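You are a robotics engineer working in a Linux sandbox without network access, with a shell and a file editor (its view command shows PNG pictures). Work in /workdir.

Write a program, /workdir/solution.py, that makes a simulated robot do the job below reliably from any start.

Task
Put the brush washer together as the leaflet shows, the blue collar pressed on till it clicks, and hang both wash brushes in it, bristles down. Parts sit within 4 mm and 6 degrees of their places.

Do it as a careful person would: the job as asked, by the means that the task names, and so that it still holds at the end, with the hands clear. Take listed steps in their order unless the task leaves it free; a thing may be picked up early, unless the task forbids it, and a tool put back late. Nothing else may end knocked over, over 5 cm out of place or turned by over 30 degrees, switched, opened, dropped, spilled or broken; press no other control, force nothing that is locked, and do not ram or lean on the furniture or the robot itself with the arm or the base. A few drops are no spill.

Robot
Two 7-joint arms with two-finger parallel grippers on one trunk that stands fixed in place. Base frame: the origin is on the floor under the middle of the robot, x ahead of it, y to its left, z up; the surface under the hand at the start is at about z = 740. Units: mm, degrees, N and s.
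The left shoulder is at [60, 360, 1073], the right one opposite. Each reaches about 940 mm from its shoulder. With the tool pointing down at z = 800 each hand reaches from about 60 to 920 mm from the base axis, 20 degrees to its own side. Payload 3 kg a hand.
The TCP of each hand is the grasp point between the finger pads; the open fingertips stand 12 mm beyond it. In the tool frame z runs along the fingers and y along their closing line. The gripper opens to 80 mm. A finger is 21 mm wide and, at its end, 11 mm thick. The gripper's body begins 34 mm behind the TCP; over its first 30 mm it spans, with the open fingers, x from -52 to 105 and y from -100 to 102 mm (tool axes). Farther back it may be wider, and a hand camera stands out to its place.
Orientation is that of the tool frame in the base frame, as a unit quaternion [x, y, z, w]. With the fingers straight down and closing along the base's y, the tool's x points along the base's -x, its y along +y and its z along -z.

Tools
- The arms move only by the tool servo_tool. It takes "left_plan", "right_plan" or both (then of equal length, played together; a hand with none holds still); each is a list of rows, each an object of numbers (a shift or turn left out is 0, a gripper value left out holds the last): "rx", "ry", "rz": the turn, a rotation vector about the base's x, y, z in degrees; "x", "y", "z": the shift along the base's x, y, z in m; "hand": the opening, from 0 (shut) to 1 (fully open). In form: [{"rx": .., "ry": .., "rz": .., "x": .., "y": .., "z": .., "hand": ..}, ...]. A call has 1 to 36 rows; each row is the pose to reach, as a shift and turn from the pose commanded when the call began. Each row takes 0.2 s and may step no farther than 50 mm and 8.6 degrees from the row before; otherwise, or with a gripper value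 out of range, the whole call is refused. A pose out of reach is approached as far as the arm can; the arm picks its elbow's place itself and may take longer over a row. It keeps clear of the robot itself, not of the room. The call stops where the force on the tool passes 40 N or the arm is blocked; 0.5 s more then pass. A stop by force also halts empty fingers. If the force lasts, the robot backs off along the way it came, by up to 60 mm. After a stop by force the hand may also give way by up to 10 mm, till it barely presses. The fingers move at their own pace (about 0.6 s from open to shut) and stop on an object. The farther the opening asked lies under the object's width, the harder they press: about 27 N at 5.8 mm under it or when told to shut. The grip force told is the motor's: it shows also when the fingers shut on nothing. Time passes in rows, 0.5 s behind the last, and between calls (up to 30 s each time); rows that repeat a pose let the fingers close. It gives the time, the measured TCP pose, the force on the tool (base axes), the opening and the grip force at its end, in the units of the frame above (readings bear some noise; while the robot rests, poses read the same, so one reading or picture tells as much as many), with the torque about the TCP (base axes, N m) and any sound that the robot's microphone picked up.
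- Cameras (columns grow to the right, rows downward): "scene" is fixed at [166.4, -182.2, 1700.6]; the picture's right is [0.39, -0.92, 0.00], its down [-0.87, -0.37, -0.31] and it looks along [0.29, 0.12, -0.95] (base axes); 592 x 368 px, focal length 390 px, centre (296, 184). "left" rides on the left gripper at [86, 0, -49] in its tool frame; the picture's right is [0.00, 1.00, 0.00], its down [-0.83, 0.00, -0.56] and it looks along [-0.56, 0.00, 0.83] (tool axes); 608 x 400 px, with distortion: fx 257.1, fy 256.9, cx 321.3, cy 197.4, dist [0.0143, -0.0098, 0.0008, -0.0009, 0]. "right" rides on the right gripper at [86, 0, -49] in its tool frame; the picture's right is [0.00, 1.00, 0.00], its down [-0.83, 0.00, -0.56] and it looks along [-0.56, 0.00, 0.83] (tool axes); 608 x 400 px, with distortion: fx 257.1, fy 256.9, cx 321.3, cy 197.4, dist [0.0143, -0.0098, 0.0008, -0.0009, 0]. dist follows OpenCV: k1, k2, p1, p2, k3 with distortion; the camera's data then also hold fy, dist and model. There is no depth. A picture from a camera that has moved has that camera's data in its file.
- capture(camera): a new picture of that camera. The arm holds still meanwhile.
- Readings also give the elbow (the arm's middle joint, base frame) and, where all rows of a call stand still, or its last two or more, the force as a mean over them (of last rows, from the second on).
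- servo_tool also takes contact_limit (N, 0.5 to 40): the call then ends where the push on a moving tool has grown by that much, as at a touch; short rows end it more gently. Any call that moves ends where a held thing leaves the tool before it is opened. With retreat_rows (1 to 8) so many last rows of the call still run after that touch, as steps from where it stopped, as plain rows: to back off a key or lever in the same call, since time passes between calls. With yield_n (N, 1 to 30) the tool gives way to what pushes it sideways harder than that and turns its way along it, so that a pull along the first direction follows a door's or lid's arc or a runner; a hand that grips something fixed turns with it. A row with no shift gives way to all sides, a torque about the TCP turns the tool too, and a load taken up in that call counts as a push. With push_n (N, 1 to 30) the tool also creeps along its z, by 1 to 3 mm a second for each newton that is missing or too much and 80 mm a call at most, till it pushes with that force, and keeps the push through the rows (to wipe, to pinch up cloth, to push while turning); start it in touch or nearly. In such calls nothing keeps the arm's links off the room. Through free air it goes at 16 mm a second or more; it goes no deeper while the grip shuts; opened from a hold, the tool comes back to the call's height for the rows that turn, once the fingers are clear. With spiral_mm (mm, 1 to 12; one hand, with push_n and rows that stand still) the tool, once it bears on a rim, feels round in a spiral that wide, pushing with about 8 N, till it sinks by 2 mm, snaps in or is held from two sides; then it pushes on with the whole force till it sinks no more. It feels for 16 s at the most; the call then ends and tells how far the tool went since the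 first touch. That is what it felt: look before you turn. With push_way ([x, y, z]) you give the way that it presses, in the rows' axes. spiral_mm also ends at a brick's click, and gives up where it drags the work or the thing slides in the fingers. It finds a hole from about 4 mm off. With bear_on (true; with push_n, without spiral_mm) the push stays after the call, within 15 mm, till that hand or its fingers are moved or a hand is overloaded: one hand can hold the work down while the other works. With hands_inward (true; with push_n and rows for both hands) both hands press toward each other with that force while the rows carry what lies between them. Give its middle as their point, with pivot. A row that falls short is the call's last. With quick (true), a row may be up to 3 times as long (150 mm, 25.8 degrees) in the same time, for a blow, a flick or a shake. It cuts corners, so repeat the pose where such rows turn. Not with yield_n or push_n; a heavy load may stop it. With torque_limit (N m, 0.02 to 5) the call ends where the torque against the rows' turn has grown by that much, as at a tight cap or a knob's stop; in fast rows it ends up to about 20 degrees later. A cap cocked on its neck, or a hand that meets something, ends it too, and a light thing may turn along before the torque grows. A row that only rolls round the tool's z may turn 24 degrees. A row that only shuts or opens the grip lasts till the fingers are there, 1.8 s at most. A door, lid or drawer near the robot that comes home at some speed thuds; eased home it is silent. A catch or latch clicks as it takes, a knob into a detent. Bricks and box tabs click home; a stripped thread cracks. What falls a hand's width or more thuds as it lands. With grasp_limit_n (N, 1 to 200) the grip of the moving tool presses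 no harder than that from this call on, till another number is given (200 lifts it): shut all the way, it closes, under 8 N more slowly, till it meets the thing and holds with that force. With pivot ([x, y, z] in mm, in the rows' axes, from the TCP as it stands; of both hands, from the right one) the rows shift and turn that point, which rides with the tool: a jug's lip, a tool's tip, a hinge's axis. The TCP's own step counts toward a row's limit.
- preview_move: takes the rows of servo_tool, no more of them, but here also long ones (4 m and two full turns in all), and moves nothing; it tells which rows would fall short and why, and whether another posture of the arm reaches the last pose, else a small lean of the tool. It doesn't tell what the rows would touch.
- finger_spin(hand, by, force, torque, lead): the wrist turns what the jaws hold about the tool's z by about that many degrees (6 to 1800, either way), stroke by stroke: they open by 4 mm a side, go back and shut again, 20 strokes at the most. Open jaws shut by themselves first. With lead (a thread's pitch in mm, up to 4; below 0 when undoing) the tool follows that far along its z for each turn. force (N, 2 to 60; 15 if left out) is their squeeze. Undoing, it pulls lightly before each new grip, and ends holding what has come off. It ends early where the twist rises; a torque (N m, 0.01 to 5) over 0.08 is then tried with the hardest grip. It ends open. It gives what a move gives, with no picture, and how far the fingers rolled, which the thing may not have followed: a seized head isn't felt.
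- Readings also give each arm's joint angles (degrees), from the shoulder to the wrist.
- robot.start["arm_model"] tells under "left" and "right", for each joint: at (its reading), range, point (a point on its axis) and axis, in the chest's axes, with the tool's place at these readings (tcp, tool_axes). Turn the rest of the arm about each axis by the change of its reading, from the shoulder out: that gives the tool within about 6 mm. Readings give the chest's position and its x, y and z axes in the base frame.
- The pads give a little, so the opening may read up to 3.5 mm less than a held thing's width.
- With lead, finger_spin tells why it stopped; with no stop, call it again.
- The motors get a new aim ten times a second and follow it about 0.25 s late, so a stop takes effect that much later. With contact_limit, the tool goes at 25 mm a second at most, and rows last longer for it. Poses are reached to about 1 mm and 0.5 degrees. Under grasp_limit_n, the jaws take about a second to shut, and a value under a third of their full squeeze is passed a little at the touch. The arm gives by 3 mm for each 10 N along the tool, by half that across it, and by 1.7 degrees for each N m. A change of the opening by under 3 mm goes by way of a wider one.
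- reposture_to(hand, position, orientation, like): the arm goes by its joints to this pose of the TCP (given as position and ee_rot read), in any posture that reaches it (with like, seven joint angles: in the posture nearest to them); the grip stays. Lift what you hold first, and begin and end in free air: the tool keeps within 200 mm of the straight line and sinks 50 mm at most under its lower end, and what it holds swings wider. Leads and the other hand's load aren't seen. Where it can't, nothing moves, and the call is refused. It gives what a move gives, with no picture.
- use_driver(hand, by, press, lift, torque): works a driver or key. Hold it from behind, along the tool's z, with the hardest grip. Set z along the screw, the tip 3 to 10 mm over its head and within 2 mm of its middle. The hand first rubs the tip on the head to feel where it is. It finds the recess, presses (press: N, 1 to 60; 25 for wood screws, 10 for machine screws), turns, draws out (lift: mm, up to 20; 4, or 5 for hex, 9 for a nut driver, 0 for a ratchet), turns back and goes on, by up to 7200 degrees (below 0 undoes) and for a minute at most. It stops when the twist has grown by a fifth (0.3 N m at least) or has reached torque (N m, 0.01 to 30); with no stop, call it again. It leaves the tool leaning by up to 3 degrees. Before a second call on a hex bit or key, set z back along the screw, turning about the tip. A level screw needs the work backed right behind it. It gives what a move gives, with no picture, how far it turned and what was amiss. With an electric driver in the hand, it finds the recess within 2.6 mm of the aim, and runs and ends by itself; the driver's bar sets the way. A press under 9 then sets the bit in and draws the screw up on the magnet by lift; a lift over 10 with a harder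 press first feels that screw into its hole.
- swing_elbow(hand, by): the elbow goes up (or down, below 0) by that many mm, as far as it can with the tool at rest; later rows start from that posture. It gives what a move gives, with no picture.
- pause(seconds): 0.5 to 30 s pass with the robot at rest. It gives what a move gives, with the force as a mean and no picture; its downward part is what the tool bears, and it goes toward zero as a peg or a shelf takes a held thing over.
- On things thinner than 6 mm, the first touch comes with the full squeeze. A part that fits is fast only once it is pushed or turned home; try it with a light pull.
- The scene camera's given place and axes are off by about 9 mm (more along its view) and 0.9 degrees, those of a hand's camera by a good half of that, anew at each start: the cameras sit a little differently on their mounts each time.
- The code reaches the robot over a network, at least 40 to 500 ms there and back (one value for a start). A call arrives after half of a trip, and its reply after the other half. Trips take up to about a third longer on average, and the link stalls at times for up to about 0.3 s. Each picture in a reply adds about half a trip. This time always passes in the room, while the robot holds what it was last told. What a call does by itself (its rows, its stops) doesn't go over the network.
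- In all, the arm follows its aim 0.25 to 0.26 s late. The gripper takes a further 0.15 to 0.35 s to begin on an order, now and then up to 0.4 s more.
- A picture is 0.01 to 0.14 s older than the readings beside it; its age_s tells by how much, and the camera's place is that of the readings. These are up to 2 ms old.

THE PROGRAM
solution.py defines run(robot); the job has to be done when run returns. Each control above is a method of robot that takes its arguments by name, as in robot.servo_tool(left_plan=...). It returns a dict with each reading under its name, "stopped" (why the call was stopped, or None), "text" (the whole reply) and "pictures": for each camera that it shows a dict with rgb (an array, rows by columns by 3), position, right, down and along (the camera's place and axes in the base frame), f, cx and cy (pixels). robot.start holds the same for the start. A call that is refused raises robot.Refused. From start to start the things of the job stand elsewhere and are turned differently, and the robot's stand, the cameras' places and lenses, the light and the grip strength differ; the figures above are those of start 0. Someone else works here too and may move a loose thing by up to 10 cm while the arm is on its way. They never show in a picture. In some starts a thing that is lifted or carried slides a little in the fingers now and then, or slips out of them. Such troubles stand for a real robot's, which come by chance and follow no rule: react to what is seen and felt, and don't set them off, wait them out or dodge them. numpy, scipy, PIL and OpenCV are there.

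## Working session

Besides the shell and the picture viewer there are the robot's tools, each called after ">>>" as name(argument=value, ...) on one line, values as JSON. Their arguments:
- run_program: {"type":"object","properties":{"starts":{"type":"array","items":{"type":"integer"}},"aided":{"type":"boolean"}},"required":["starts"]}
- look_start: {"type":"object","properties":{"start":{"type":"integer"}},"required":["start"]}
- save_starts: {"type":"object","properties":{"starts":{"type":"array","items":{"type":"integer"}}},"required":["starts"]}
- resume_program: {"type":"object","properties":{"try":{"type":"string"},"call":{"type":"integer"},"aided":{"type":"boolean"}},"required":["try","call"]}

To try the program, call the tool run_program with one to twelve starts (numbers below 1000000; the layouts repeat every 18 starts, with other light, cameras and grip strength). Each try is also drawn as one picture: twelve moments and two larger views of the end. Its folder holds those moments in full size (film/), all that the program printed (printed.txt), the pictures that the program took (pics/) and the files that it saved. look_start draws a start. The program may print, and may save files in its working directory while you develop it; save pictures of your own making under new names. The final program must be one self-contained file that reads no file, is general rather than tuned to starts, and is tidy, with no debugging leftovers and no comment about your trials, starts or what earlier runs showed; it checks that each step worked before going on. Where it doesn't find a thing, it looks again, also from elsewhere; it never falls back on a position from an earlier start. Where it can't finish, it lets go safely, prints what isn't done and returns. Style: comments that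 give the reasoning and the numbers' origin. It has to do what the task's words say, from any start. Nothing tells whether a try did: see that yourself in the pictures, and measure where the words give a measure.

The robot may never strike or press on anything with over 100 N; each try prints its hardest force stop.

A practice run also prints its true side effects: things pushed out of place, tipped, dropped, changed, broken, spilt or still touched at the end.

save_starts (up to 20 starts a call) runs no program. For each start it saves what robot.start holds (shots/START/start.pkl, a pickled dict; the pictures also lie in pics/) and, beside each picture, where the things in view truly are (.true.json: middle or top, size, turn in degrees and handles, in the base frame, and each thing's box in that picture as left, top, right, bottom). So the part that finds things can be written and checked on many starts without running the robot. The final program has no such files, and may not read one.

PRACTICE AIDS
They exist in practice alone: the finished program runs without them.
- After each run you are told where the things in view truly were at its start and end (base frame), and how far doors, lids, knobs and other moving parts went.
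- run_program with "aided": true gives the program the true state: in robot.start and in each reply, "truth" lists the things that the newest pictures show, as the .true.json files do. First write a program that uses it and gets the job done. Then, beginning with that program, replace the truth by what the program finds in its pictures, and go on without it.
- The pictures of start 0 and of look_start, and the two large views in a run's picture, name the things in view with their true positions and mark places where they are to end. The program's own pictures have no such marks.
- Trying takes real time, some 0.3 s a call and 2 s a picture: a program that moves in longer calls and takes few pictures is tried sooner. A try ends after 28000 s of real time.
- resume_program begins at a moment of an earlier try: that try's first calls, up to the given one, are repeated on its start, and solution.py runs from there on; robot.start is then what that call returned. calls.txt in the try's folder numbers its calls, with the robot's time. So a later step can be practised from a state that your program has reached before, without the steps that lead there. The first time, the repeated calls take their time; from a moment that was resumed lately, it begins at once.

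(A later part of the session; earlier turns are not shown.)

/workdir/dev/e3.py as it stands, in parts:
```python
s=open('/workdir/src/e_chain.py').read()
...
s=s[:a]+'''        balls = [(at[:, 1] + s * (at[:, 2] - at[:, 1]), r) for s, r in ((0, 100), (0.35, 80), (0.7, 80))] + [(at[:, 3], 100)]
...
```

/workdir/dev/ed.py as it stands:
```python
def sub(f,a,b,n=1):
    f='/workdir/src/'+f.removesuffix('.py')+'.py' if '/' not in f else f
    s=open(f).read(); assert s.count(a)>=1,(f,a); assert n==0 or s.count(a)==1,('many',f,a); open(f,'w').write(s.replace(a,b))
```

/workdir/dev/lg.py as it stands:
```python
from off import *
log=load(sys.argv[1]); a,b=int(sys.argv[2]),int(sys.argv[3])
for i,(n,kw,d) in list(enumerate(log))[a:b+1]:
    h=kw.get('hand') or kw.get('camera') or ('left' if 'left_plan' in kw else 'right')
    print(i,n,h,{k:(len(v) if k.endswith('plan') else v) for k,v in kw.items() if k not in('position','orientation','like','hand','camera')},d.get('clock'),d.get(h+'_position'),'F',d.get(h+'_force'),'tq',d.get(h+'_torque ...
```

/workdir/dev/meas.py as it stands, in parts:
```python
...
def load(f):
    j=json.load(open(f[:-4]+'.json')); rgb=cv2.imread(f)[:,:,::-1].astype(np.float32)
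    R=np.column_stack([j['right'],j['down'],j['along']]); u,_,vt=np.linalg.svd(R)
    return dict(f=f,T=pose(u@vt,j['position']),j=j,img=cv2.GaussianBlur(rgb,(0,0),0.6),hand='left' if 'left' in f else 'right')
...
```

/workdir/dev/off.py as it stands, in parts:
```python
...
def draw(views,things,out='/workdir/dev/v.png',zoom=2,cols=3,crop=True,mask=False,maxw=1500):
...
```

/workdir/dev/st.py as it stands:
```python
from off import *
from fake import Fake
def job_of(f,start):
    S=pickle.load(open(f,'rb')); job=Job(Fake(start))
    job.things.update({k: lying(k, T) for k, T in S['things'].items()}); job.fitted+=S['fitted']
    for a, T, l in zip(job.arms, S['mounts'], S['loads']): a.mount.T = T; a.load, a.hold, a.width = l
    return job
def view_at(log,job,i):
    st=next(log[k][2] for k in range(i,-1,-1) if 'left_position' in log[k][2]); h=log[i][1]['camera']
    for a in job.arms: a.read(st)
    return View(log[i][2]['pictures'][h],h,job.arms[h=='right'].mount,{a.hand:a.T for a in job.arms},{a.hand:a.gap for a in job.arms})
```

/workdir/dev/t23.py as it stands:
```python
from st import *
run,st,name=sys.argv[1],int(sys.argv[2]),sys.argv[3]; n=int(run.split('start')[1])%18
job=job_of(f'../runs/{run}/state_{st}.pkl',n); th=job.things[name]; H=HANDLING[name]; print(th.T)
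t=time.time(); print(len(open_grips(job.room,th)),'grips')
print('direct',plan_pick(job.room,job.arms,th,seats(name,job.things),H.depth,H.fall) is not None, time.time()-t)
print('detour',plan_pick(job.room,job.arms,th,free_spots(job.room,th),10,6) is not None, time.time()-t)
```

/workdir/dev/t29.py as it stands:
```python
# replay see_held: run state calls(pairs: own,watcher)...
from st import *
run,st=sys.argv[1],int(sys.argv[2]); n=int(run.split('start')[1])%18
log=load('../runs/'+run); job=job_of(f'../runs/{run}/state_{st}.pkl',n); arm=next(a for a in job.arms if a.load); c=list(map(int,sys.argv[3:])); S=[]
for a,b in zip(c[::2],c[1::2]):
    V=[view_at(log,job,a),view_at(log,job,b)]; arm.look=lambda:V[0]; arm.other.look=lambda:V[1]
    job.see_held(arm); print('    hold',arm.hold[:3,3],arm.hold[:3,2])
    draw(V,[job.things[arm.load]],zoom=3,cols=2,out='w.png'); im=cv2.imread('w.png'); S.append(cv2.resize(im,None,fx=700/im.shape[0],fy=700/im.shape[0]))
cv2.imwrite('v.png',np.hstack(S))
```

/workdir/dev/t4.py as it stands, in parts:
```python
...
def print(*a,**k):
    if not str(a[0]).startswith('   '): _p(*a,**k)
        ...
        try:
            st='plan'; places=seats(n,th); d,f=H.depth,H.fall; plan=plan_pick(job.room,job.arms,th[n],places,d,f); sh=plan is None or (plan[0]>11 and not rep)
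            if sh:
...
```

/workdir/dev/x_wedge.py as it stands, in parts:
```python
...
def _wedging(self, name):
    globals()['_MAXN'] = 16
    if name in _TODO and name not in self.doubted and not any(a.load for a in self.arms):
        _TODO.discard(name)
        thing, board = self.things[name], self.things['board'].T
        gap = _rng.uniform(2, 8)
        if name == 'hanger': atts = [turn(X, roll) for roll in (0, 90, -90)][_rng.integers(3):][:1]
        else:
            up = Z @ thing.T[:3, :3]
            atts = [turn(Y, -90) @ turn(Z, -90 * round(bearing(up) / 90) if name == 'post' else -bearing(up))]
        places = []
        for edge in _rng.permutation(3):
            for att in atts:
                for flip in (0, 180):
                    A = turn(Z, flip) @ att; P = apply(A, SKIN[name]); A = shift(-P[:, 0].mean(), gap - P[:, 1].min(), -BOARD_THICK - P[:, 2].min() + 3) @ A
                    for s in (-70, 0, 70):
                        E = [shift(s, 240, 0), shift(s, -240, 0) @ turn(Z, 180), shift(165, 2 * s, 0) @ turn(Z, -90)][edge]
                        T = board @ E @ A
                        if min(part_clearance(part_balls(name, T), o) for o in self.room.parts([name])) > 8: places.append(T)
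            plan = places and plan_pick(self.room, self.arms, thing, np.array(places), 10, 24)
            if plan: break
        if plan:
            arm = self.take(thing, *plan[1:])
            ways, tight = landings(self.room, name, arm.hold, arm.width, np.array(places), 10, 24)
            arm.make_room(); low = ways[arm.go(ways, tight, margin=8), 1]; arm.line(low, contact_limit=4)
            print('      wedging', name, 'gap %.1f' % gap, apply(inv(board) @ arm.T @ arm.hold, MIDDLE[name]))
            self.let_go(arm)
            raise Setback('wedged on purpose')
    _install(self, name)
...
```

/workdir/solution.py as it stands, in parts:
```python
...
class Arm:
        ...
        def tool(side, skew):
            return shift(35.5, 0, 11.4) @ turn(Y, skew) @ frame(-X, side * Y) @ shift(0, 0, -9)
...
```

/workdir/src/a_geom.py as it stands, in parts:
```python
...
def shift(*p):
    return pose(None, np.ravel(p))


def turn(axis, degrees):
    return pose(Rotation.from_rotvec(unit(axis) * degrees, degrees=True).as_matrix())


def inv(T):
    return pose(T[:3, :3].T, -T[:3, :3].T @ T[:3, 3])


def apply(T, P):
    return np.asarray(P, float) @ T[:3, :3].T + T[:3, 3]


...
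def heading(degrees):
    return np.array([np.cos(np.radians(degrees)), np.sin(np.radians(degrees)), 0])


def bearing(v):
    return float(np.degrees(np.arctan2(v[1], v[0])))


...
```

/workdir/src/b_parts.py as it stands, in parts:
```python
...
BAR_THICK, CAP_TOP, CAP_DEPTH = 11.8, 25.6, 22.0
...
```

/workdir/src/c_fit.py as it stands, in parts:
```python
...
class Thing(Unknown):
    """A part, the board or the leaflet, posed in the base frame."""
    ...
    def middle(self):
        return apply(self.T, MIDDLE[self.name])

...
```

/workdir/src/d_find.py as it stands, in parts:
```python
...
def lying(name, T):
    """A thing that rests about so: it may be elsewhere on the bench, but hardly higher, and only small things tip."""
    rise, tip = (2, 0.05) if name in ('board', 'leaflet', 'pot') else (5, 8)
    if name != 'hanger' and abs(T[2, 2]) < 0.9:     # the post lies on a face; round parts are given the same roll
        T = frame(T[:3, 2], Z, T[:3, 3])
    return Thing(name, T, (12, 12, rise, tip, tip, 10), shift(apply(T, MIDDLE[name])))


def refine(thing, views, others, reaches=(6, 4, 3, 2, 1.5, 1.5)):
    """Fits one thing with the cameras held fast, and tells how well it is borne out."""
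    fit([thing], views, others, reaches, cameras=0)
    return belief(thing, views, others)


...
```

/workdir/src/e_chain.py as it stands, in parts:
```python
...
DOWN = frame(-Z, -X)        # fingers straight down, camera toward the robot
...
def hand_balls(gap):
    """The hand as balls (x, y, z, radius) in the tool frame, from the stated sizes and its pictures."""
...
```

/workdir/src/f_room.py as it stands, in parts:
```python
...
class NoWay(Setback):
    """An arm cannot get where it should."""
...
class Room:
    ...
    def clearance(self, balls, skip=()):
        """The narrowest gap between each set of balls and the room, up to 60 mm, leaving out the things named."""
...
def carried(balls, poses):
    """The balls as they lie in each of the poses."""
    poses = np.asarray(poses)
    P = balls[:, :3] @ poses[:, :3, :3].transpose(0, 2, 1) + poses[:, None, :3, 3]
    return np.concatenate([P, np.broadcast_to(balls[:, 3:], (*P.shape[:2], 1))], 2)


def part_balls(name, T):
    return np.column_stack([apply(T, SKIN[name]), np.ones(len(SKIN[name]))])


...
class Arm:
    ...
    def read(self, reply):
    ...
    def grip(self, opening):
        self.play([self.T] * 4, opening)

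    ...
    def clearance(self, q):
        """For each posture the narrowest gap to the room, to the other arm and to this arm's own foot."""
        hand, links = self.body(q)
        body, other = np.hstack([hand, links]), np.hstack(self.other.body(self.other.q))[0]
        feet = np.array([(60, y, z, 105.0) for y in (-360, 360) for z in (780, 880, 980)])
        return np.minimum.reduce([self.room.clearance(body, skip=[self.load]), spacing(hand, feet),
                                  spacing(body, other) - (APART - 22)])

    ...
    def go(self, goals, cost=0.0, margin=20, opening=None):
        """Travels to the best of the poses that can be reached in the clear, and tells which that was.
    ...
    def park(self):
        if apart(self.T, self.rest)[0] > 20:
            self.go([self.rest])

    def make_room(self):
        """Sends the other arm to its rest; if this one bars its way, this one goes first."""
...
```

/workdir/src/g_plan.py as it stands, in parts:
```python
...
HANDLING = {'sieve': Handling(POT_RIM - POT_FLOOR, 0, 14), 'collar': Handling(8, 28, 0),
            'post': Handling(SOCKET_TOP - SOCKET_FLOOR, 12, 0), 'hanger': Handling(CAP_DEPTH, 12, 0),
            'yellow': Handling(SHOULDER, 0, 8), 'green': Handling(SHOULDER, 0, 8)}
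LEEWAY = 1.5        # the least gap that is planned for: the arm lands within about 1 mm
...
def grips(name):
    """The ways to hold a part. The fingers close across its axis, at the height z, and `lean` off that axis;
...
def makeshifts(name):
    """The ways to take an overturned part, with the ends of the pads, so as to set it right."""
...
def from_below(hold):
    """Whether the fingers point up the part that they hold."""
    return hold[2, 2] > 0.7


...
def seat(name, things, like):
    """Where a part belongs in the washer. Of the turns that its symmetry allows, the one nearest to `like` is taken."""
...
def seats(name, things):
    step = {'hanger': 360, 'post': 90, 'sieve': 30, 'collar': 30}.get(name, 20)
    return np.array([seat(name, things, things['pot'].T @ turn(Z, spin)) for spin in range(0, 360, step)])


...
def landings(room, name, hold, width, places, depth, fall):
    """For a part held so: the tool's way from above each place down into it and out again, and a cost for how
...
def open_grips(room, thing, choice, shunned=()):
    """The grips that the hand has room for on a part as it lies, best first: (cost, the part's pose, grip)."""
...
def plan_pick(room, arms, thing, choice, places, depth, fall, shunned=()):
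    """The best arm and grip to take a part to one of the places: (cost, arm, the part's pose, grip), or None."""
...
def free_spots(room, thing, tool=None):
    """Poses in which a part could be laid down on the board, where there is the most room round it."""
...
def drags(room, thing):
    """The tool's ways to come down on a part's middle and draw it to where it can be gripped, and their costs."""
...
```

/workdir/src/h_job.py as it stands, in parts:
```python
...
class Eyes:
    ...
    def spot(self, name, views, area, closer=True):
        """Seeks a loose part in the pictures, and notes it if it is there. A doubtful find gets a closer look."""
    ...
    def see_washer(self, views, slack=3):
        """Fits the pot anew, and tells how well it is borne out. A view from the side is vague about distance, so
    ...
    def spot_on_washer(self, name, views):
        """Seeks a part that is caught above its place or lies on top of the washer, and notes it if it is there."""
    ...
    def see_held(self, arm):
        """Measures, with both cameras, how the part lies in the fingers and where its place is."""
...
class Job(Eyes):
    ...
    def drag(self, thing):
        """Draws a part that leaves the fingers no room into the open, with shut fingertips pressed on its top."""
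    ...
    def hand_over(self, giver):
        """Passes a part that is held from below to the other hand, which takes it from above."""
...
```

```bash
cd /workdir/dev && export OMP_NUM_THREADS=1 && cat > t31.py <<'E'
# dry run of the hand-over with the kinematic stand-in: name start...
from st import *
G=Job.see_held.__globals__; name=sys.argv[1]
for n in map(int,sys.argv[2:]):
    for side in (0,1):
      U=[g for g in makeshifts(name) if from_below(g.hold)]
      for k in (range(len(U)) if name=='collar' else (0,1,2,3,5,7,10,14,16)):
        f=sorted(glob.glob('../runs/026_start%d/state_*.pkl'%n),key=lambda s:int(s.split('_')[-1][:-4]))[3 if name=='collar' else 7]
        job=job_of(f,n%18); giver=job.arms[side]; g=U[k]
        for a in job.arms: a.load=None; a.park()
        giver.grip(g.width); giver.load,giver.hold,giver.width=name,g.hold,g.width
        G['refine']=G['belief']=lambda *a:1; Arm.look=lambda s:None
        giver.other.grip=lambda o,a=giver.other: Arm.grip(a,57 if name=='collar' else 17)
        t0=time.time(); print(n,giver.hand,k,g.tool[:3,3].round(),g.tool[:3,2].round(1),end=' ')
        try:
            a=job.hand_over(giver); a.make_room(); H=HANDLING[name]; w,t=landings(job.room,name,a.hold,a.width,seats(name,job.things),H.depth,H.fall); a.go(w,t,margin=6); print('    ok %.0f s'%(time.time()-t0),job.fitted)
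        except Setback as e: print('    FAIL',e)
E
sed -i 's/open_grips(job.room,th)/open_grips(job.room,th,grips(name)+makeshifts(name))/; s/th,seats(/th,grips(name),seats(/; s/th,free_spots/th,grips(name)+makeshifts(name),free_spots/' t23.py
sed -i 's/plan_pick(job.room,job.arms,th\[n\],places/plan_pick(job.room,job.arms,th[n],grips(n),places/g' t4.py; sed -i 's/plan_pick(self.room, self.arms, thing, np/plan_pick(self.room, self.arms, thing, grips(thing.name), np/' x_wedge.py
(python t31.py hanger 66 > o1.txt 2>&1 & (python t31.py collar 67 > o2.txt 2>&1; python t23.py 031_start59 187 hanger >> o2.txt 2>&1; python t23.py 031_start57 264 hanger >>o2.txt 2>&1; python t29.py 031_start56 139 138 139 >> o2.txt 2>&1); wait); grep -v "follow\|   gap" o1.txt | cut -c1-210 | paste - - | sed 's/  */ /g' | cut -c1-250; grep -v "follow\|   gap\|offered" o2.txt | cut -c1-200
```

```text
66 left 0 [-40. 0. -2.] [0. 0. 1.] taker gap 28.592319734311488 [[ 0. 0. -1.]	 [ 0. 0. 25.]] [ 10.82 2.23 -4.03 140.41 83.86 71.51 39.48] [ 26.91 24.65 -9.11 132.53 115.94 103.05 23.68]
 offered 1 [0. 0. 0. 0. 0. 0.]	 offered 1 [0. 0. 0. 0. 0. 0.]
 ok 6 s ['sieve', 'collar', 'post']	66 left 1 [-40. 0. -2.] [-0.3 0. 0.9] taker gap 27.82994700578183 [[ 0. 0. -1.]
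 [ 0. 0. 25.]] [ 10.82 2.23 -4.03 140.41 83.86 71.51 39.48] [ 32.61 8. -11.12 134.55 107.34 76.9 36.19]	 offered 1 [0. 0. 0. 0. 0. 0.]
 offered 1 [0. 0. 0. 0. 0. 0.]	 ok 5 s ['sieve', 'collar', 'post']
66 left 2 [-40. 0. -2.] [-0.6 0. 0.8] taker gap 23.384497525560818 [[ 0. 0. -1.]	 [ 0. 0. 25.]] [ 10.82 2.23 -4.03 140.41 83.86 71.51 39.48] [ 32.09 0.18 -3.88 130.89 93.75 56.82 52.53]
 offered 1 [0. 0. 0. 0. 0. 0.]	 offered 1 [0. 0. 0. 0. 0. 0.]
 ok 5 s ['sieve', 'collar', 'post']	66 left 3 [-40. 0. -2.] [0. 0. 1.] taker gap 28.59231973426008 [[ 0. 0. -1.]
 [ 0. 0. 25.]] [ 10.82 2.23 -4.03 140.41 83.86 71.51 39.48] [ 23.74 37.07 -3.19 125.71 116.25 103.18 17.22]	 offered 1 [0. 0. 0. 0. 0. 0.]
 offered 1 [0. 0. 0. 0. 0. 0.]	 ok 4 s ['sieve', 'collar', 'post']
66 left 5 [-40. 0. -2.] [ 0.6 -0. 0.8] taker gap 27.422520753310547 [[ 0. 0. -1.]	 [ 0. 0. 25.]] [ 10.82 2.23 -4.03 140.41 83.86 71.51 39.48] [ 32.19 6.75 -7.41 133.67 97.39 60.7 42.01]
 offered 1 [0. 0. 0. 0. 0. 0.]	 offered 1 [0. 0. 0. 0. 0. 0.]
 ok 3 s ['sieve', 'collar', 'post']	66 left 7 [-60. 0. -2.] [-0.3 0. 0.9] taker gap 37.39412117788026 [[ 0. 0. -1.]
 [ 0. 0. 25.]] [ 10.82 2.23 -4.03 140.41 83.86 71.51 39.48] [ 32.82 5.54 -11.08 134.54 106.68 75.71 38.43]	 offered 1 [0. 0. 0. 0. 0. 0.]
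 offered 1 [0. 0. 0. 0. 0. 0.]	 ok 3 s ['sieve', 'collar', 'post']
66 left 10 [-60. 0. -2.] [ 0.3 -0. 0.9] taker gap 41.725572343999694 [[ 0. 0. -1.]	 [ 0. 0. 25.]] [ 10.82 2.23 -4.03 140.41 83.86 71.51 39.48] [ 29.88 21.74 -9.4 132.28 109.86 82.32 25.85]
 offered 1 [0. 0. 0. 0. 0. 0.]	 offered 1 [0. 0. 0. 0. 0. 0.]
 ok 5 s ['sieve', 'collar', 'post']	 taker gap 22.319505527968538 [[ 0. 0. -1.]
 [ 0. 0. 25.]] [ 10.82 2.23 -4.03 140.41 83.86 71.51 39.48] [ 22.49 -2.17 7.14 128.74 91.87 55.66 -122.14]	 offered 1 [0. 0. 0. 0. 0. 0.]
 offered 1 [0. 0. 0. 0. 0. 0.]	 ok 5 s ['sieve', 'collar', 'post']
 taker gap 58.90757112865027 [[ 0. 0. -1.]	 [ 0. 0. 25.]] [ 10.82 2.23 -4.03 140.41 83.86 71.51 39.48] [ 14.25 24.5 6.49 131.04 106.88 77.97 -157.39]
 offered 1 [0. 0. 0. 0. 0. 0.]	 offered 1 [0. 0. 0. 0. 0. 0.]
 ok 5 s ['sieve', 'collar', 'post']	66 right 0 [-40. 0. -2.] [0. 0. 1.] taker gap 28.592319734311623 [[ 0. 0. -1.]
 [ 0. 0. 25.]] [ 38.51 18.3 1.51 118.08 106.81 49.18 43.92] [ -5.21 25.46 -14.37 131.82 82.76 119.66 23.52]	 offered 1 [0. 0. 0. 0. 0. 0.]
 offered 1 [0. 0. 0. 0. 0. 0.]	 ok 4 s ['sieve', 'collar', 'post']
66 right 1 [-40. 0. -2.] [-0.3 0. 0.9] taker gap 27.829947005781953 [[ 0. 0. -1.]	 [ 0. 0. 25.]] [ 38.51 18.3 1.51 118.08 106.81 49.18 43.92] [ -1.33 6.4 -15.76 136.77 76.34 100.24 35.36]
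 offered 1 [0. 0. 0. 0. 0. 0.]	 offered 1 [0. 0. 0. 0. 0. 0.]
 ok 4 s ['sieve', 'collar', 'post']	66 right 2 [-40. 0. -2.] [-0.6 0. 0.8] taker gap 23.384497525560818 [[ 0. 0. -1.]
 [ 0. 0. 25.]] [ 38.51 18.3 1.51 118.08 106.81 49.18 43.92] [ -0.56 -6.68 -9.98 138.05 68.38 84.62 47.95]	 offered 1 [0. 0. 0. 0. 0. 0.]
 offered 1 [0. 0. 0. 0. 0. 0.]	 ok 5 s ['sieve', 'collar', 'post']
66 right 3 [-40. 0. -2.] [0. 0. 1.] taker gap 28.59231973425998 [[ 0. 0. -1.]	 [ 0. 0. 25.]] [ 38.51 18.3 1.51 118.08 106.81 49.18 43.92] [ -5.95 36.56 -9.84 127.78 83.16 117.1 15.98]
 offered 1 [0. 0. 0. 0. 0. 0.]	 offered 1 [0. 0. 0. 0. 0. 0.]
 FAIL the left arm has no clear way	66 right 5 [-40. 0. -2.] [ 0.6 -0. 0.8] taker gap 27.422520753310522 [[ 0. 0. -1.]
 [ 0. 0. 25.]] [ 38.51 18.3 1.51 118.08 106.81 49.18 43.92] [ -1.31 2.92 -12.44 138.12 68.23 84.4 37.77]	 offered 1 [0. 0. 0. 0. 0. 0.]
 offered 1 [0. 0. 0. 0. 0. 0.]	 FAIL the left arm has no clear way
66 right 7 [-60. 0. -2.] [-0.3 0. 0.9] taker gap 37.3941211778803 [[ 0. 0. -1.]	 [ 0. 0. 25.]] [ 38.51 18.3 1.51 118.08 106.81 49.18 43.92] [ -1.18 3.75 -15.87 136.89 76.33 100.28 37.88]
 offered 1 [0. 0. 0. 0. 0. 0.]	 offered 1 [0. 0. 0. 0. 0. 0.]
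 ok 4 s ['sieve', 'collar', 'post']	66 right 10 [-60. 0. -2.] [ 0.3 -0. 0.9] taker gap 41.72557234399963 [[ 0. 0. -1.]
 [ 0. 0. 25.]] [ 38.51 18.3 1.51 118.08 106.81 49.18 43.92] [ -2.97 21. -13.94 133.8 76.84 99.8 23.71]	 offered 1 [0. 0. 0. 0. 0. 0.]
 offered 1 [0. 0. 0. 0. 0. 0.]	 FAIL the left arm has no clear way
66 right 14 [-79. 0. -2.] [-0.6 0. 0.8] taker gap 22.319505527968566 [[ 0. 0. -1.]	 [ 0. 0. 25.]] [ 38.51 18.3 1.51 118.08 106.81 49.18 43.92] [ -0.4 -10.49 -8.52 137.07 68.68 84.9 52.94]
 offered 1 [0. 0. 0. 0. 0. 0.]	 offered 1 [0. 0. 0. 0. 0. 0.]
 ok 5 s ['sieve', 'collar', 'post']	 taker gap 58.9075711286503 [[ 0. 0. -1.]
 [ 0. 0. 25.]] [ 38.51 18.3 1.51 118.08 106.81 49.18 43.92] [ -12.97 23.33 -3.63 132.99 74.93 96.32 -157.55]	 offered 1 [0. 0. 0. 0. 0. 0.]
 offered 1 [0. 0. 0. 0. 0. 0.]	 ok 6 s ['sieve', 'collar', 'post']
   taker gap 28.794355227773586 [[ 0.  0. -1.]
 [ 0.  0. 25.]] [ 20.63   4.28  -4.51 137.82  91.04  65.99  40.36] [ 12.06   5.55   3.28 129.19  86.65  66.05 -31.53]
    ok 5 s ['sieve']
   taker gap 28.794355227787875 [[ 0.  0. -1.]
 [ 0.  0. 25.]] [ 20.63   4.28  -4.51 137.82  91.04  65.99  40.36] [ 15.4   -8.05   3.68 145.37  91.1   64.02 -34.36]
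    ok 5 s ['sieve']
   taker gap 28.7943552277736 [[ 0.  0. -1.]
 [ 0.  0. 25.]] [ 35.56  12.77  -2.31 126.17 103.41  54.86  42.52] [ -0.66 -11.05  -3.34 148.3   73.94  78.63 -36.29]
    ok 6 s ['sieve']
   taker gap 28.79435522778784 [[ 0.  0. -1.]
 [ 0.  0. 25.]] [ 35.56  12.77  -2.31 126.17 103.41  54.86  42.52] [ -1.27   3.45  -2.12 131.5   74.44  79.43 -34.06]
    ok 4 s ['sieve']
[[  0.46   0.14   0.88 604.91]
 [  0.88   0.06  -0.47 141.82]
 [ -0.11   0.99  -0.09 764.46]
 [  0.     0.     0.     1.  ]]
0 grips
direct False 0.28267359733581543
detour False 0.6292903423309326
[[ -0.99  -0.    -0.13 524.5 ]
 [ -0.1    0.64   0.76   4.99]
 [  0.08   0.77  -0.63 774.3 ]
 [  0.     0.     0.     1.  ]]
0 grips
direct False 0.16341948509216309
detour False 0.49631476402282715
   held post score 0.81 pot 0.67 slid [  0.32   0.57  15.49  -0.3  -39.26   0.46] off [ 63.74   0.18  93.52   0.44 -39.4   -0.44] [0.8  0.75 0.72 0.6 ]
    hold [ 13.9    1.3  101.33] [-0.3  -0.01 -0.96]
```

```bash
cd /workdir/dev && export OMP_NUM_THREADS=1 && python - <<'E'
from ed import sub
sub('d_find',"""    if name == 'hanger' and best:       # but for its cap, it looks much the same the other way up
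        turned = lying(name, best.T @ shift(0, 0, BAR_THICK) @ turn(X, 180))
        return max((best, score), (turned, refine(turned, views, known)), key=lambda row: row[1])
    return best, score
""","""    if name == 'hanger' and best:       # but for its cap, it looks much the same upside down or end for end
        bar = shift(-40.3, 0, BAR_THICK / 2)
        for turned in [lying(name, best.T @ bar @ turn(axis, 180) @ inv(bar)) for axis in (X, Y, Z)]:
            if (borne := refine(turned, views, known)) > score:
                best, score = turned, borne
    return best, score
""")
sub('g_plan',"""    touch = max((top + 12 * Z + 6 * heading(way) for way in range(0, 360, 30)),
                key=lambda point: room.clearance(np.array([(*point, 0)]), skip=[name]))
""","""    touch = max((top + 6 * heading(way) for way in range(0, 360, 30)),
                key=lambda point: room.clearance(np.array([(*(point + 12 * Z), 0)]), skip=[name]))
    # A leaning hand touches with the lower corner of its fingertips.
    tools = [(shift(touch) @ turn(Z, spin) @ turn(Y, lean) @ DOWN @ shift(10.5 * np.sign(lean), 0, -12), abs(lean) / 20)
             for spin in range(0, 360, 30) for lean in (0, 30, 55)]
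""")
sub('g_plan',"""        for spin in range(0, 360, 45):
            start = shift(touch) @ turn(Z, spin) @ DOWN
""","""        for start, flaw in tools:
""")
sub('g_plan',"far / 40 if options","far / 40 + flaw if options")
E
python - <<'E'
from off import *
for lean in (0,30,55):
    T=turn(Y,lean)@DOWN@shift(10.5*np.sign(lean),0,-12); b=carried(hand_balls(0),[T])[0]; i=(b[:,2]-b[:,3]).argmin()
    print(lean,T[:3,3],T[:3,0],T[:3,2],b[i],(b[:,2]-b[:,3]).min())
E
sed -n '/^def drags/,/^def watch/p' ../src/g_plan.py; cat t32.py; sed -n '/^def hand_balls/,/^$/p' ../src/e_chain.py
```

```text
0 [ 0.  0. 12.] [-1.  0.  0.] [ 0.  0. -1.] [7.5 3.  3.  3. ] -3.000266701747023e-12
30 [-3.09  0.   15.64] [-0.87  0.    0.5 ] [-0.5   0.   -0.87] [-0.37  1.    1.37  1.  ] 0.36602540378238224
55 [ 3.81  0.   15.48] [-0.57  0.    0.82] [-0.82  0.   -0.57] [ 64.35 -11.     0.5    5.  ] -4.499498489851584
def drags(room, thing):
    """The tool's ways to come down on a part's middle and draw it to where it can be gripped, and their costs."""
    name, back = thing.name, inv(thing.T)
    above = thing.middle + 100 * Z
    top = above - Z * min(100, *(solid.first_hit(apply(back, above), -back[None, :3, 2])[0] for solid in thing.solids))
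    # The fingertips are wider than the part, so they are set off toward its freer side.
    touch = max((top + 6 * heading(way) for way in range(0, 360, 30)),
                key=lambda point: room.clearance(np.array([(*(point + 12 * Z), 0)]), skip=[name]))
    # A leaning hand touches with the lower corner of its fingertips.
    tools = [(shift(touch) @ turn(Z, spin) @ turn(Y, lean) @ DOWN @ shift(10.5 * np.sign(lean), 0, -12), abs(lean) / 20)
             for spin in range(0, 360, 30) for lean in (0, 30, 55)]
    ways, cost = [], []
    for way, far in itertools.product(range(0, 360, 30), (22, 45, 85)):
        along = heading(bearing(room.things['board'].T[:3, 0]) + way)
        there = Thing(name, shift(far * along) @ thing.T)
        track = [shift(share * far * along + 6 * Z) @ thing.T for share in (0.2, 0.6, 1)]      # its floor is no hindrance
        free = room.clearance(carried(part_balls(name, np.eye(4)), track), skip=[name]).min() > 0
        # The bench ends just before the board, so the part must not come near that edge.
        safe = apply(inv(room.things['board'].T), there.middle)[0] > -130
        options = open_grips(room, there, grips(name) + makeshifts(name)) if free and safe else []
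        for start, flaw in tools:
            ways.append([shift(0, 0, 50) @ start, start, shift(far * along) @ start])
            fits = room.clearance(carried(hand_balls(0), ways[-1]), skip=[name]).min() > LEEWAY
            cost.append(options[0][0] + 40 / len(options) + far / 40 + flaw if options and fits else np.inf)
    return np.array(ways), np.array(cost)


def watch_poses(target, points, blockers, across):
from st import *
for a in sys.argv[1:]:
    run,st,name=a.split(':'); job=job_of(f'../runs/{run}/state_{st}.pkl',int(run.split('start')[1])%18)
    t=job.things[name]; print(a, apply(inv(job.things['board'].T),t.middle), 'leaflet', apply(inv(job.things['board'].T),job.things['leaflet'].T[:3,3]))
    t0=time.time(); w,c=drags(job.room,t); print('%.0f s'%(time.time()-t0)); print(c.reshape(12,3,8).min(2).T)
    try: job.drag(t)
    except Setback as e: print(e)
def hand_balls(gap):
    """The hand as balls (x, y, z, radius) in the tool frame, from the stated sizes and its pictures."""
    balls = []
    for side in (1, -1):
        # A finger's pad, its inner side and its back, which slopes outward by about 30 degrees.
        for z, out, radius in ((9, 3, 3), (3, 3, 3), (-4, 3, 3), (-11, 10, 4), (-19, 15, 5), (-28, 20, 6),
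                               (9, 9.5, 3), (3, 13, 3), (-4, 17, 3), (-11, 20, 4), (-19, 23, 5), (-28, 27, 6)):
            balls += [(x * (10.5 - radius), side * (gap / 2 + out), z, radius) for x in (-1, 0, 1)]
        balls += [(x, side * (gap / 2 + out), 11, 1) for x in (-9.5, 9.5) for out in (1, 10)]      # the tip's corners
    # Its body is a block 64 wide and 204 long that begins 34 behind the TCP; small balls fill out its edges.
    # It is taken 3 to 6 mm larger, as a slight turn of the hand moves its ends a good deal.
    balls += [(0, y, z, 35) for y in np.linspace(-72, 72, 7) for z in (-65, -97)]
    balls += [(x, y, -42, 13) for x in (-24, 24) for y in np.linspace(-95, 95, 15)]
    balls += [(x, y, z, 14) for y in (-95, 95) for x, z in [(-8, -42), (8, -42)] + list(
        itertools.product((-24, 24), (-42, -56, -70, -86, -102, -118)))]
    balls += [(x, y, z, 5) for x in (-47, -36) for y in (-11, 0, 11) for z in (-41, -55, -68)]     # the box at its back
    balls += [(abs(y) / 5 - 44, y, z, 11) for y in (-78, -56, -34, 34, 56, 78) for z in (-45, -64)]     # and its flanks
    balls += [(89, y, -53, 17) for y in (-4, 4)] + [(x, 0, -52 - 0.47 * (95 - x), 8) for x in (35, 50, 65)]  # the camera
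    balls += [(0, 0, -135, 48), (45, -45, -132, 28), (45, 45, -132, 28), (0, 0, -195, 55), (0, 0, -250, 55)]
    return np.array(balls, float)
```

```bash
cd /workdir/dev && export OMP_NUM_THREADS=1 && python - <<'E'
from ed import sub
sub('g_plan',"shift(10.5 * np.sign(lean), 0, -12), abs(lean) / 20)","shift(10.5 * (lean > 0), 0, -12), lean / 20)")
sub('g_plan',"""            fits = room.clearance(carried(hand_balls(0), ways[-1]), skip=[name]).min() > LEEWAY
            cost.append(options[0][0] + 40 / len(options) + far / 40 + flaw if options and fits else np.inf)
""","""            fits = options and room.clearance(carried(hand_balls(0), ways[-1]), skip=[name]).min() > LEEWAY
            cost.append(options[0][0] + 40 / len(options) + far / 40 + flaw if fits else np.inf)
""")
E
cat > t38.py <<'E'
# re-find from given calls, then plan: run state name calls...
from st import *
run,st,name=sys.argv[1],int(sys.argv[2]),sys.argv[3]; n=int(run.split('start')[1])%18
log=load('../runs/'+run); job=job_of(f'../runs/{run}/state_{st}.pkl',n); V=[view_at(log,job,int(i)) for i in sys.argv[4:]]
m=job.things.pop(name).middle[:2]; job.spot(name,V,(m-100,m+100),closer=False); th=job.things[name]; H=HANDLING[name]; print(th.T.round(2))
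draw(V,[th],zoom=4)
A=grips(name)+makeshifts(name); print(len(open_grips(job.room,th,A)),'grips')
print('direct',plan_pick(job.room,job.arms,th,grips(name),seats(name,job.things),H.depth,H.fall) is not None)
print('detour',plan_pick(job.room,job.arms,th,A,free_spots(job.room,th),10,6) is not None)
t0=time.time(); w,c=drags(job.room,th); print('%.0f s'%(time.time()-t0)); print(c.reshape(12,3,-1).min(2).T, c.reshape(-1,3).min(0))
try: job.drag(th)
except Setback as e: print(e)
E
python t38.py 031_start59 187 hanger 182 184 186 2>&1 | cut -c1-200; cp v.png v1.png; python lg.py ../runs/031_start57 256 264 | grep capture | cut -d' ' -f1 | tr '\n' ' '; python t38.py 031_start57 264 hanger 259 261 263 2>&1 | cut -c1-200;  python - <<'E'
import cv2,numpy as np
a,b=cv2.imread('v1.png'),cv2.imread('v.png'); cv2.imwrite('v.png',np.vstack([cv2.resize(i,None,fx=1200/i.shape[1],fy=1200/i.shape[1]) for i in (a,b)]))
E
```

```text
   spot hanger 0.74 (array([591.53, 103.14, 768.54]), array([ 0.88, -0.47, -0.09]))
[[ -0.46  -0.14   0.88 567.92]
 [ -0.88  -0.06  -0.47  70.7 ]
 [  0.11  -0.99  -0.09 773.67]
 [  0.     0.     0.     1.  ]]
7 grips
   plan hanger left cost 10.2 grip at [-0. -4. 27.] along [ 0.    0.91 -0.41] x [0.   0.41 0.91]
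direct True
   plan hanger left cost 12.6 grip at [-79.   -8.    5.9] along [0.34 0.94 0.  ] x [-0.94  0.34 -0.  ]
detour True
8 s
[[ 9.96  9.82  9.46 10.26   inf   inf   inf   inf   inf 22.84 16.36 12.79]
 [ 9.73  8.75  8.62 10.84   inf   inf   inf   inf   inf 30.19 18.93 12.65]
 [  inf  8.97  8.97 10.73   inf   inf   inf   inf   inf   inf 18.    9.74]] [ inf 8.62 9.87]
   dragged [594.86 101.6  790.32] [594.86 101.6  796.32] [617.5  140.49 796.32] [0.2 0.3 0.4] None
259 261 263    spot hanger 0.85 (array([563.46,  13.7 , 767.11]), array([-0.13,  0.76, -0.64]))
[[ -0.99  -0.    -0.13 524.62]
 [ -0.1    0.64   0.76   5.01]
 [  0.08   0.77  -0.64 774.32]
 [  0.     0.     0.     1.  ]]
0 grips
direct False
detour False
1 s
[[inf inf inf inf inf inf inf inf inf inf inf inf]
 [inf inf inf inf inf inf inf inf inf inf inf inf]
 [inf inf inf inf inf inf inf inf inf inf inf inf]] [inf inf inf]
the left arm has no clear way
```

View /workdir/dev/v.png

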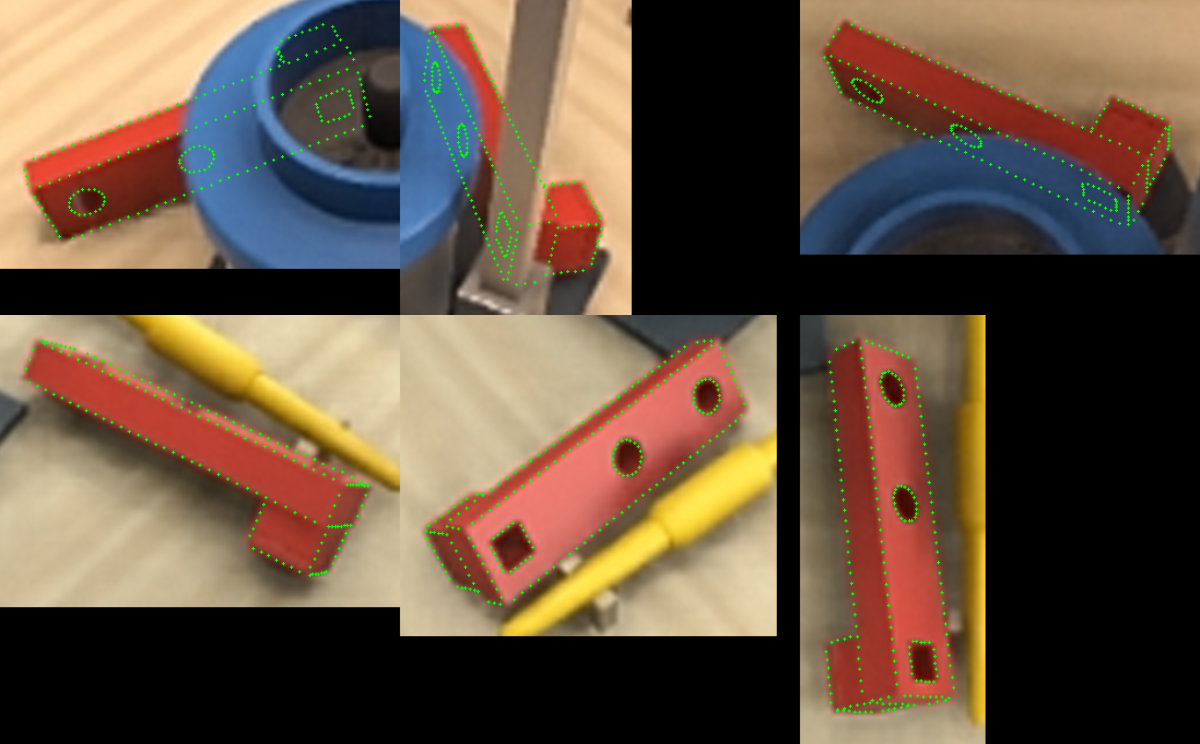

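```bash
cd /workdir/dev && export OMP_NUM_THREADS=1 && python - <<'E'
s=open('/workdir/src/g_plan.py').read()
a=s.index("    ways, cost = [], []\n    for way, far in"); b=s.index("def watch_poses")
s=s[:a]+'''    ways, cost, board = [], [], room.things['board'].T
    for way, far in itertools.product(range(0, 360, 30), (22, 45, 85)):
        along = heading(bearing(board[:3, 0]) + way)
        there = Thing(name, shift(far * along) @ thing.T)
        track = [shift(share * far * along + 6 * Z) @ thing.T for share in (0.2, 0.6, 1)]   # its floor is no hindrance
        free = room.clearance(carried(part_balls(name, np.eye(4)), track), skip=[name]).min() > 0
        if not free or apply(inv(board), there.middle)[0] < -130:       # the bench ends just before the board
            continue
        # Even a drag that promises no grip is worth a try, as it may tip the part onto another side.
        options = open_grips(room, there, grips(name) + makeshifts(name))
        promise = options[0][0] + 40 / len(options) if options else 60
        for start, flaw in tools:
            way = [shift(0, 0, 50) @ start, start, shift(far * along) @ start]
            if room.clearance(carried(hand_balls(0), way), skip=[name]).min() > LEEWAY:
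                ways.append(way)
                cost.append(promise + far / 40 + flaw)
    if not ways:
        raise NoWay(f'the {name} can be neither gripped nor dragged')
    return np.array(ways), np.array(cost)


'''+s[b:]
s=s.replace("    for way, far in itertools.product(range(0, 360, 30), (22, 45, 85)):\n        along = heading(bearing(board[:3, 0]) + way)","    for toward, far in itertools.product(range(0, 360, 30), (22, 45, 85)):\n        along = heading(bearing(board[:3, 0]) + toward)")
open('/workdir/src/g_plan.py','w').write(s)
E
sed -i 's/print(c.reshape(12,3,-1).min(2).T, c.reshape(-1,3).min(0))/print(len(c),np.sort(c)[:5])/' t38.py; sed -i 's/print(c.reshape(12,3,8).min(2).T)/print(len(c),np.sort(c)[:5])/' t32.py
cat > t39.py <<'E'
# replay spot_on_washer: run state name calls...
from st import *
run,st,name=sys.argv[1],int(sys.argv[2]),sys.argv[3]; n=int(run.split('start')[1])%18
log=load('../runs/'+run); job=job_of(f'../runs/{run}/state_{st}.pkl',n); V=[view_at(log,job,int(i)) for i in sys.argv[4:]]
job.things[name]=Thing(name,seat(name,job.things,job.things[name].T)); job.see_washer(V); t0=time.time()
print(job.spot_on_washer(name,V),time.time()-t0); th=job.things[name]; H=HANDLING[name]
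draw(V,[th],zoom=4,cols=4); print('direct',plan_pick(job.room,job.arms,th,grips(name),seats(name,job.things),H.depth,H.fall) is not None)
E
(python t38.py 031_start57 264 hanger 259 261 263 2>&1 | tail -3 | cut -c1-200 > o1.txt; python t32.py 023_start64:245:post >> o1.txt 2>&1) & sleep 1; python t39.py 031_start55 57 collar $(python lg.py ../runs/031_start55 57 66 | grep capture | cut -d' ' -f1 | head -3) ; wait; cat o1.txt | cut -c1-200;  python t39.py 031_start58 57 collar 59 62 65 68
```

```text
   on washer collar 0.05 [ 2.82  2.9   7.27 -3.36  2.17  0.05]
   on top 0.23207269591381188 [37.54 86.29 -3.38 -3.2   8.42 -1.33]
False 20.07797932624817
   plan collar left cost 2.5 grip at [ 0.  0. 25.] along [ 0.  0. -1.] x [-1.  0.  0.]
direct True
2 s
88 [60.55 60.55 60.55 60.55 60.55]
   dragged [563.46  19.7  782.53] [563.46  19.7  788.53] [552.77  38.93 788.53] [-0.5 -0.6  0.2] None
023_start64:245:post [179.07 133.26  -5.97] leaflet [254.67 -24.39 -10.7 ]
12 s
166 [ 8.94  8.94 10.44 10.44 10.44]
   dragged [770.83 163.5  755.29] [770.83 163.5  761.29] [810.54 238.66 761.29] [ 0.  -1.  -0.5] None
   on washer collar 0.40 [ 4.88  7.62  6.06 -1.94  1.21  0.01]
   on top 0.796458957318732 [ 8.16 11.78  5.09 -6.2   9.85 46.59]
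True 6.116831064224243
   plan collar left cost 2.0 grip at [ 0.  0. 25.] along [ 0.  0. -1.] x [-1.  0.  0.]
direct True
```

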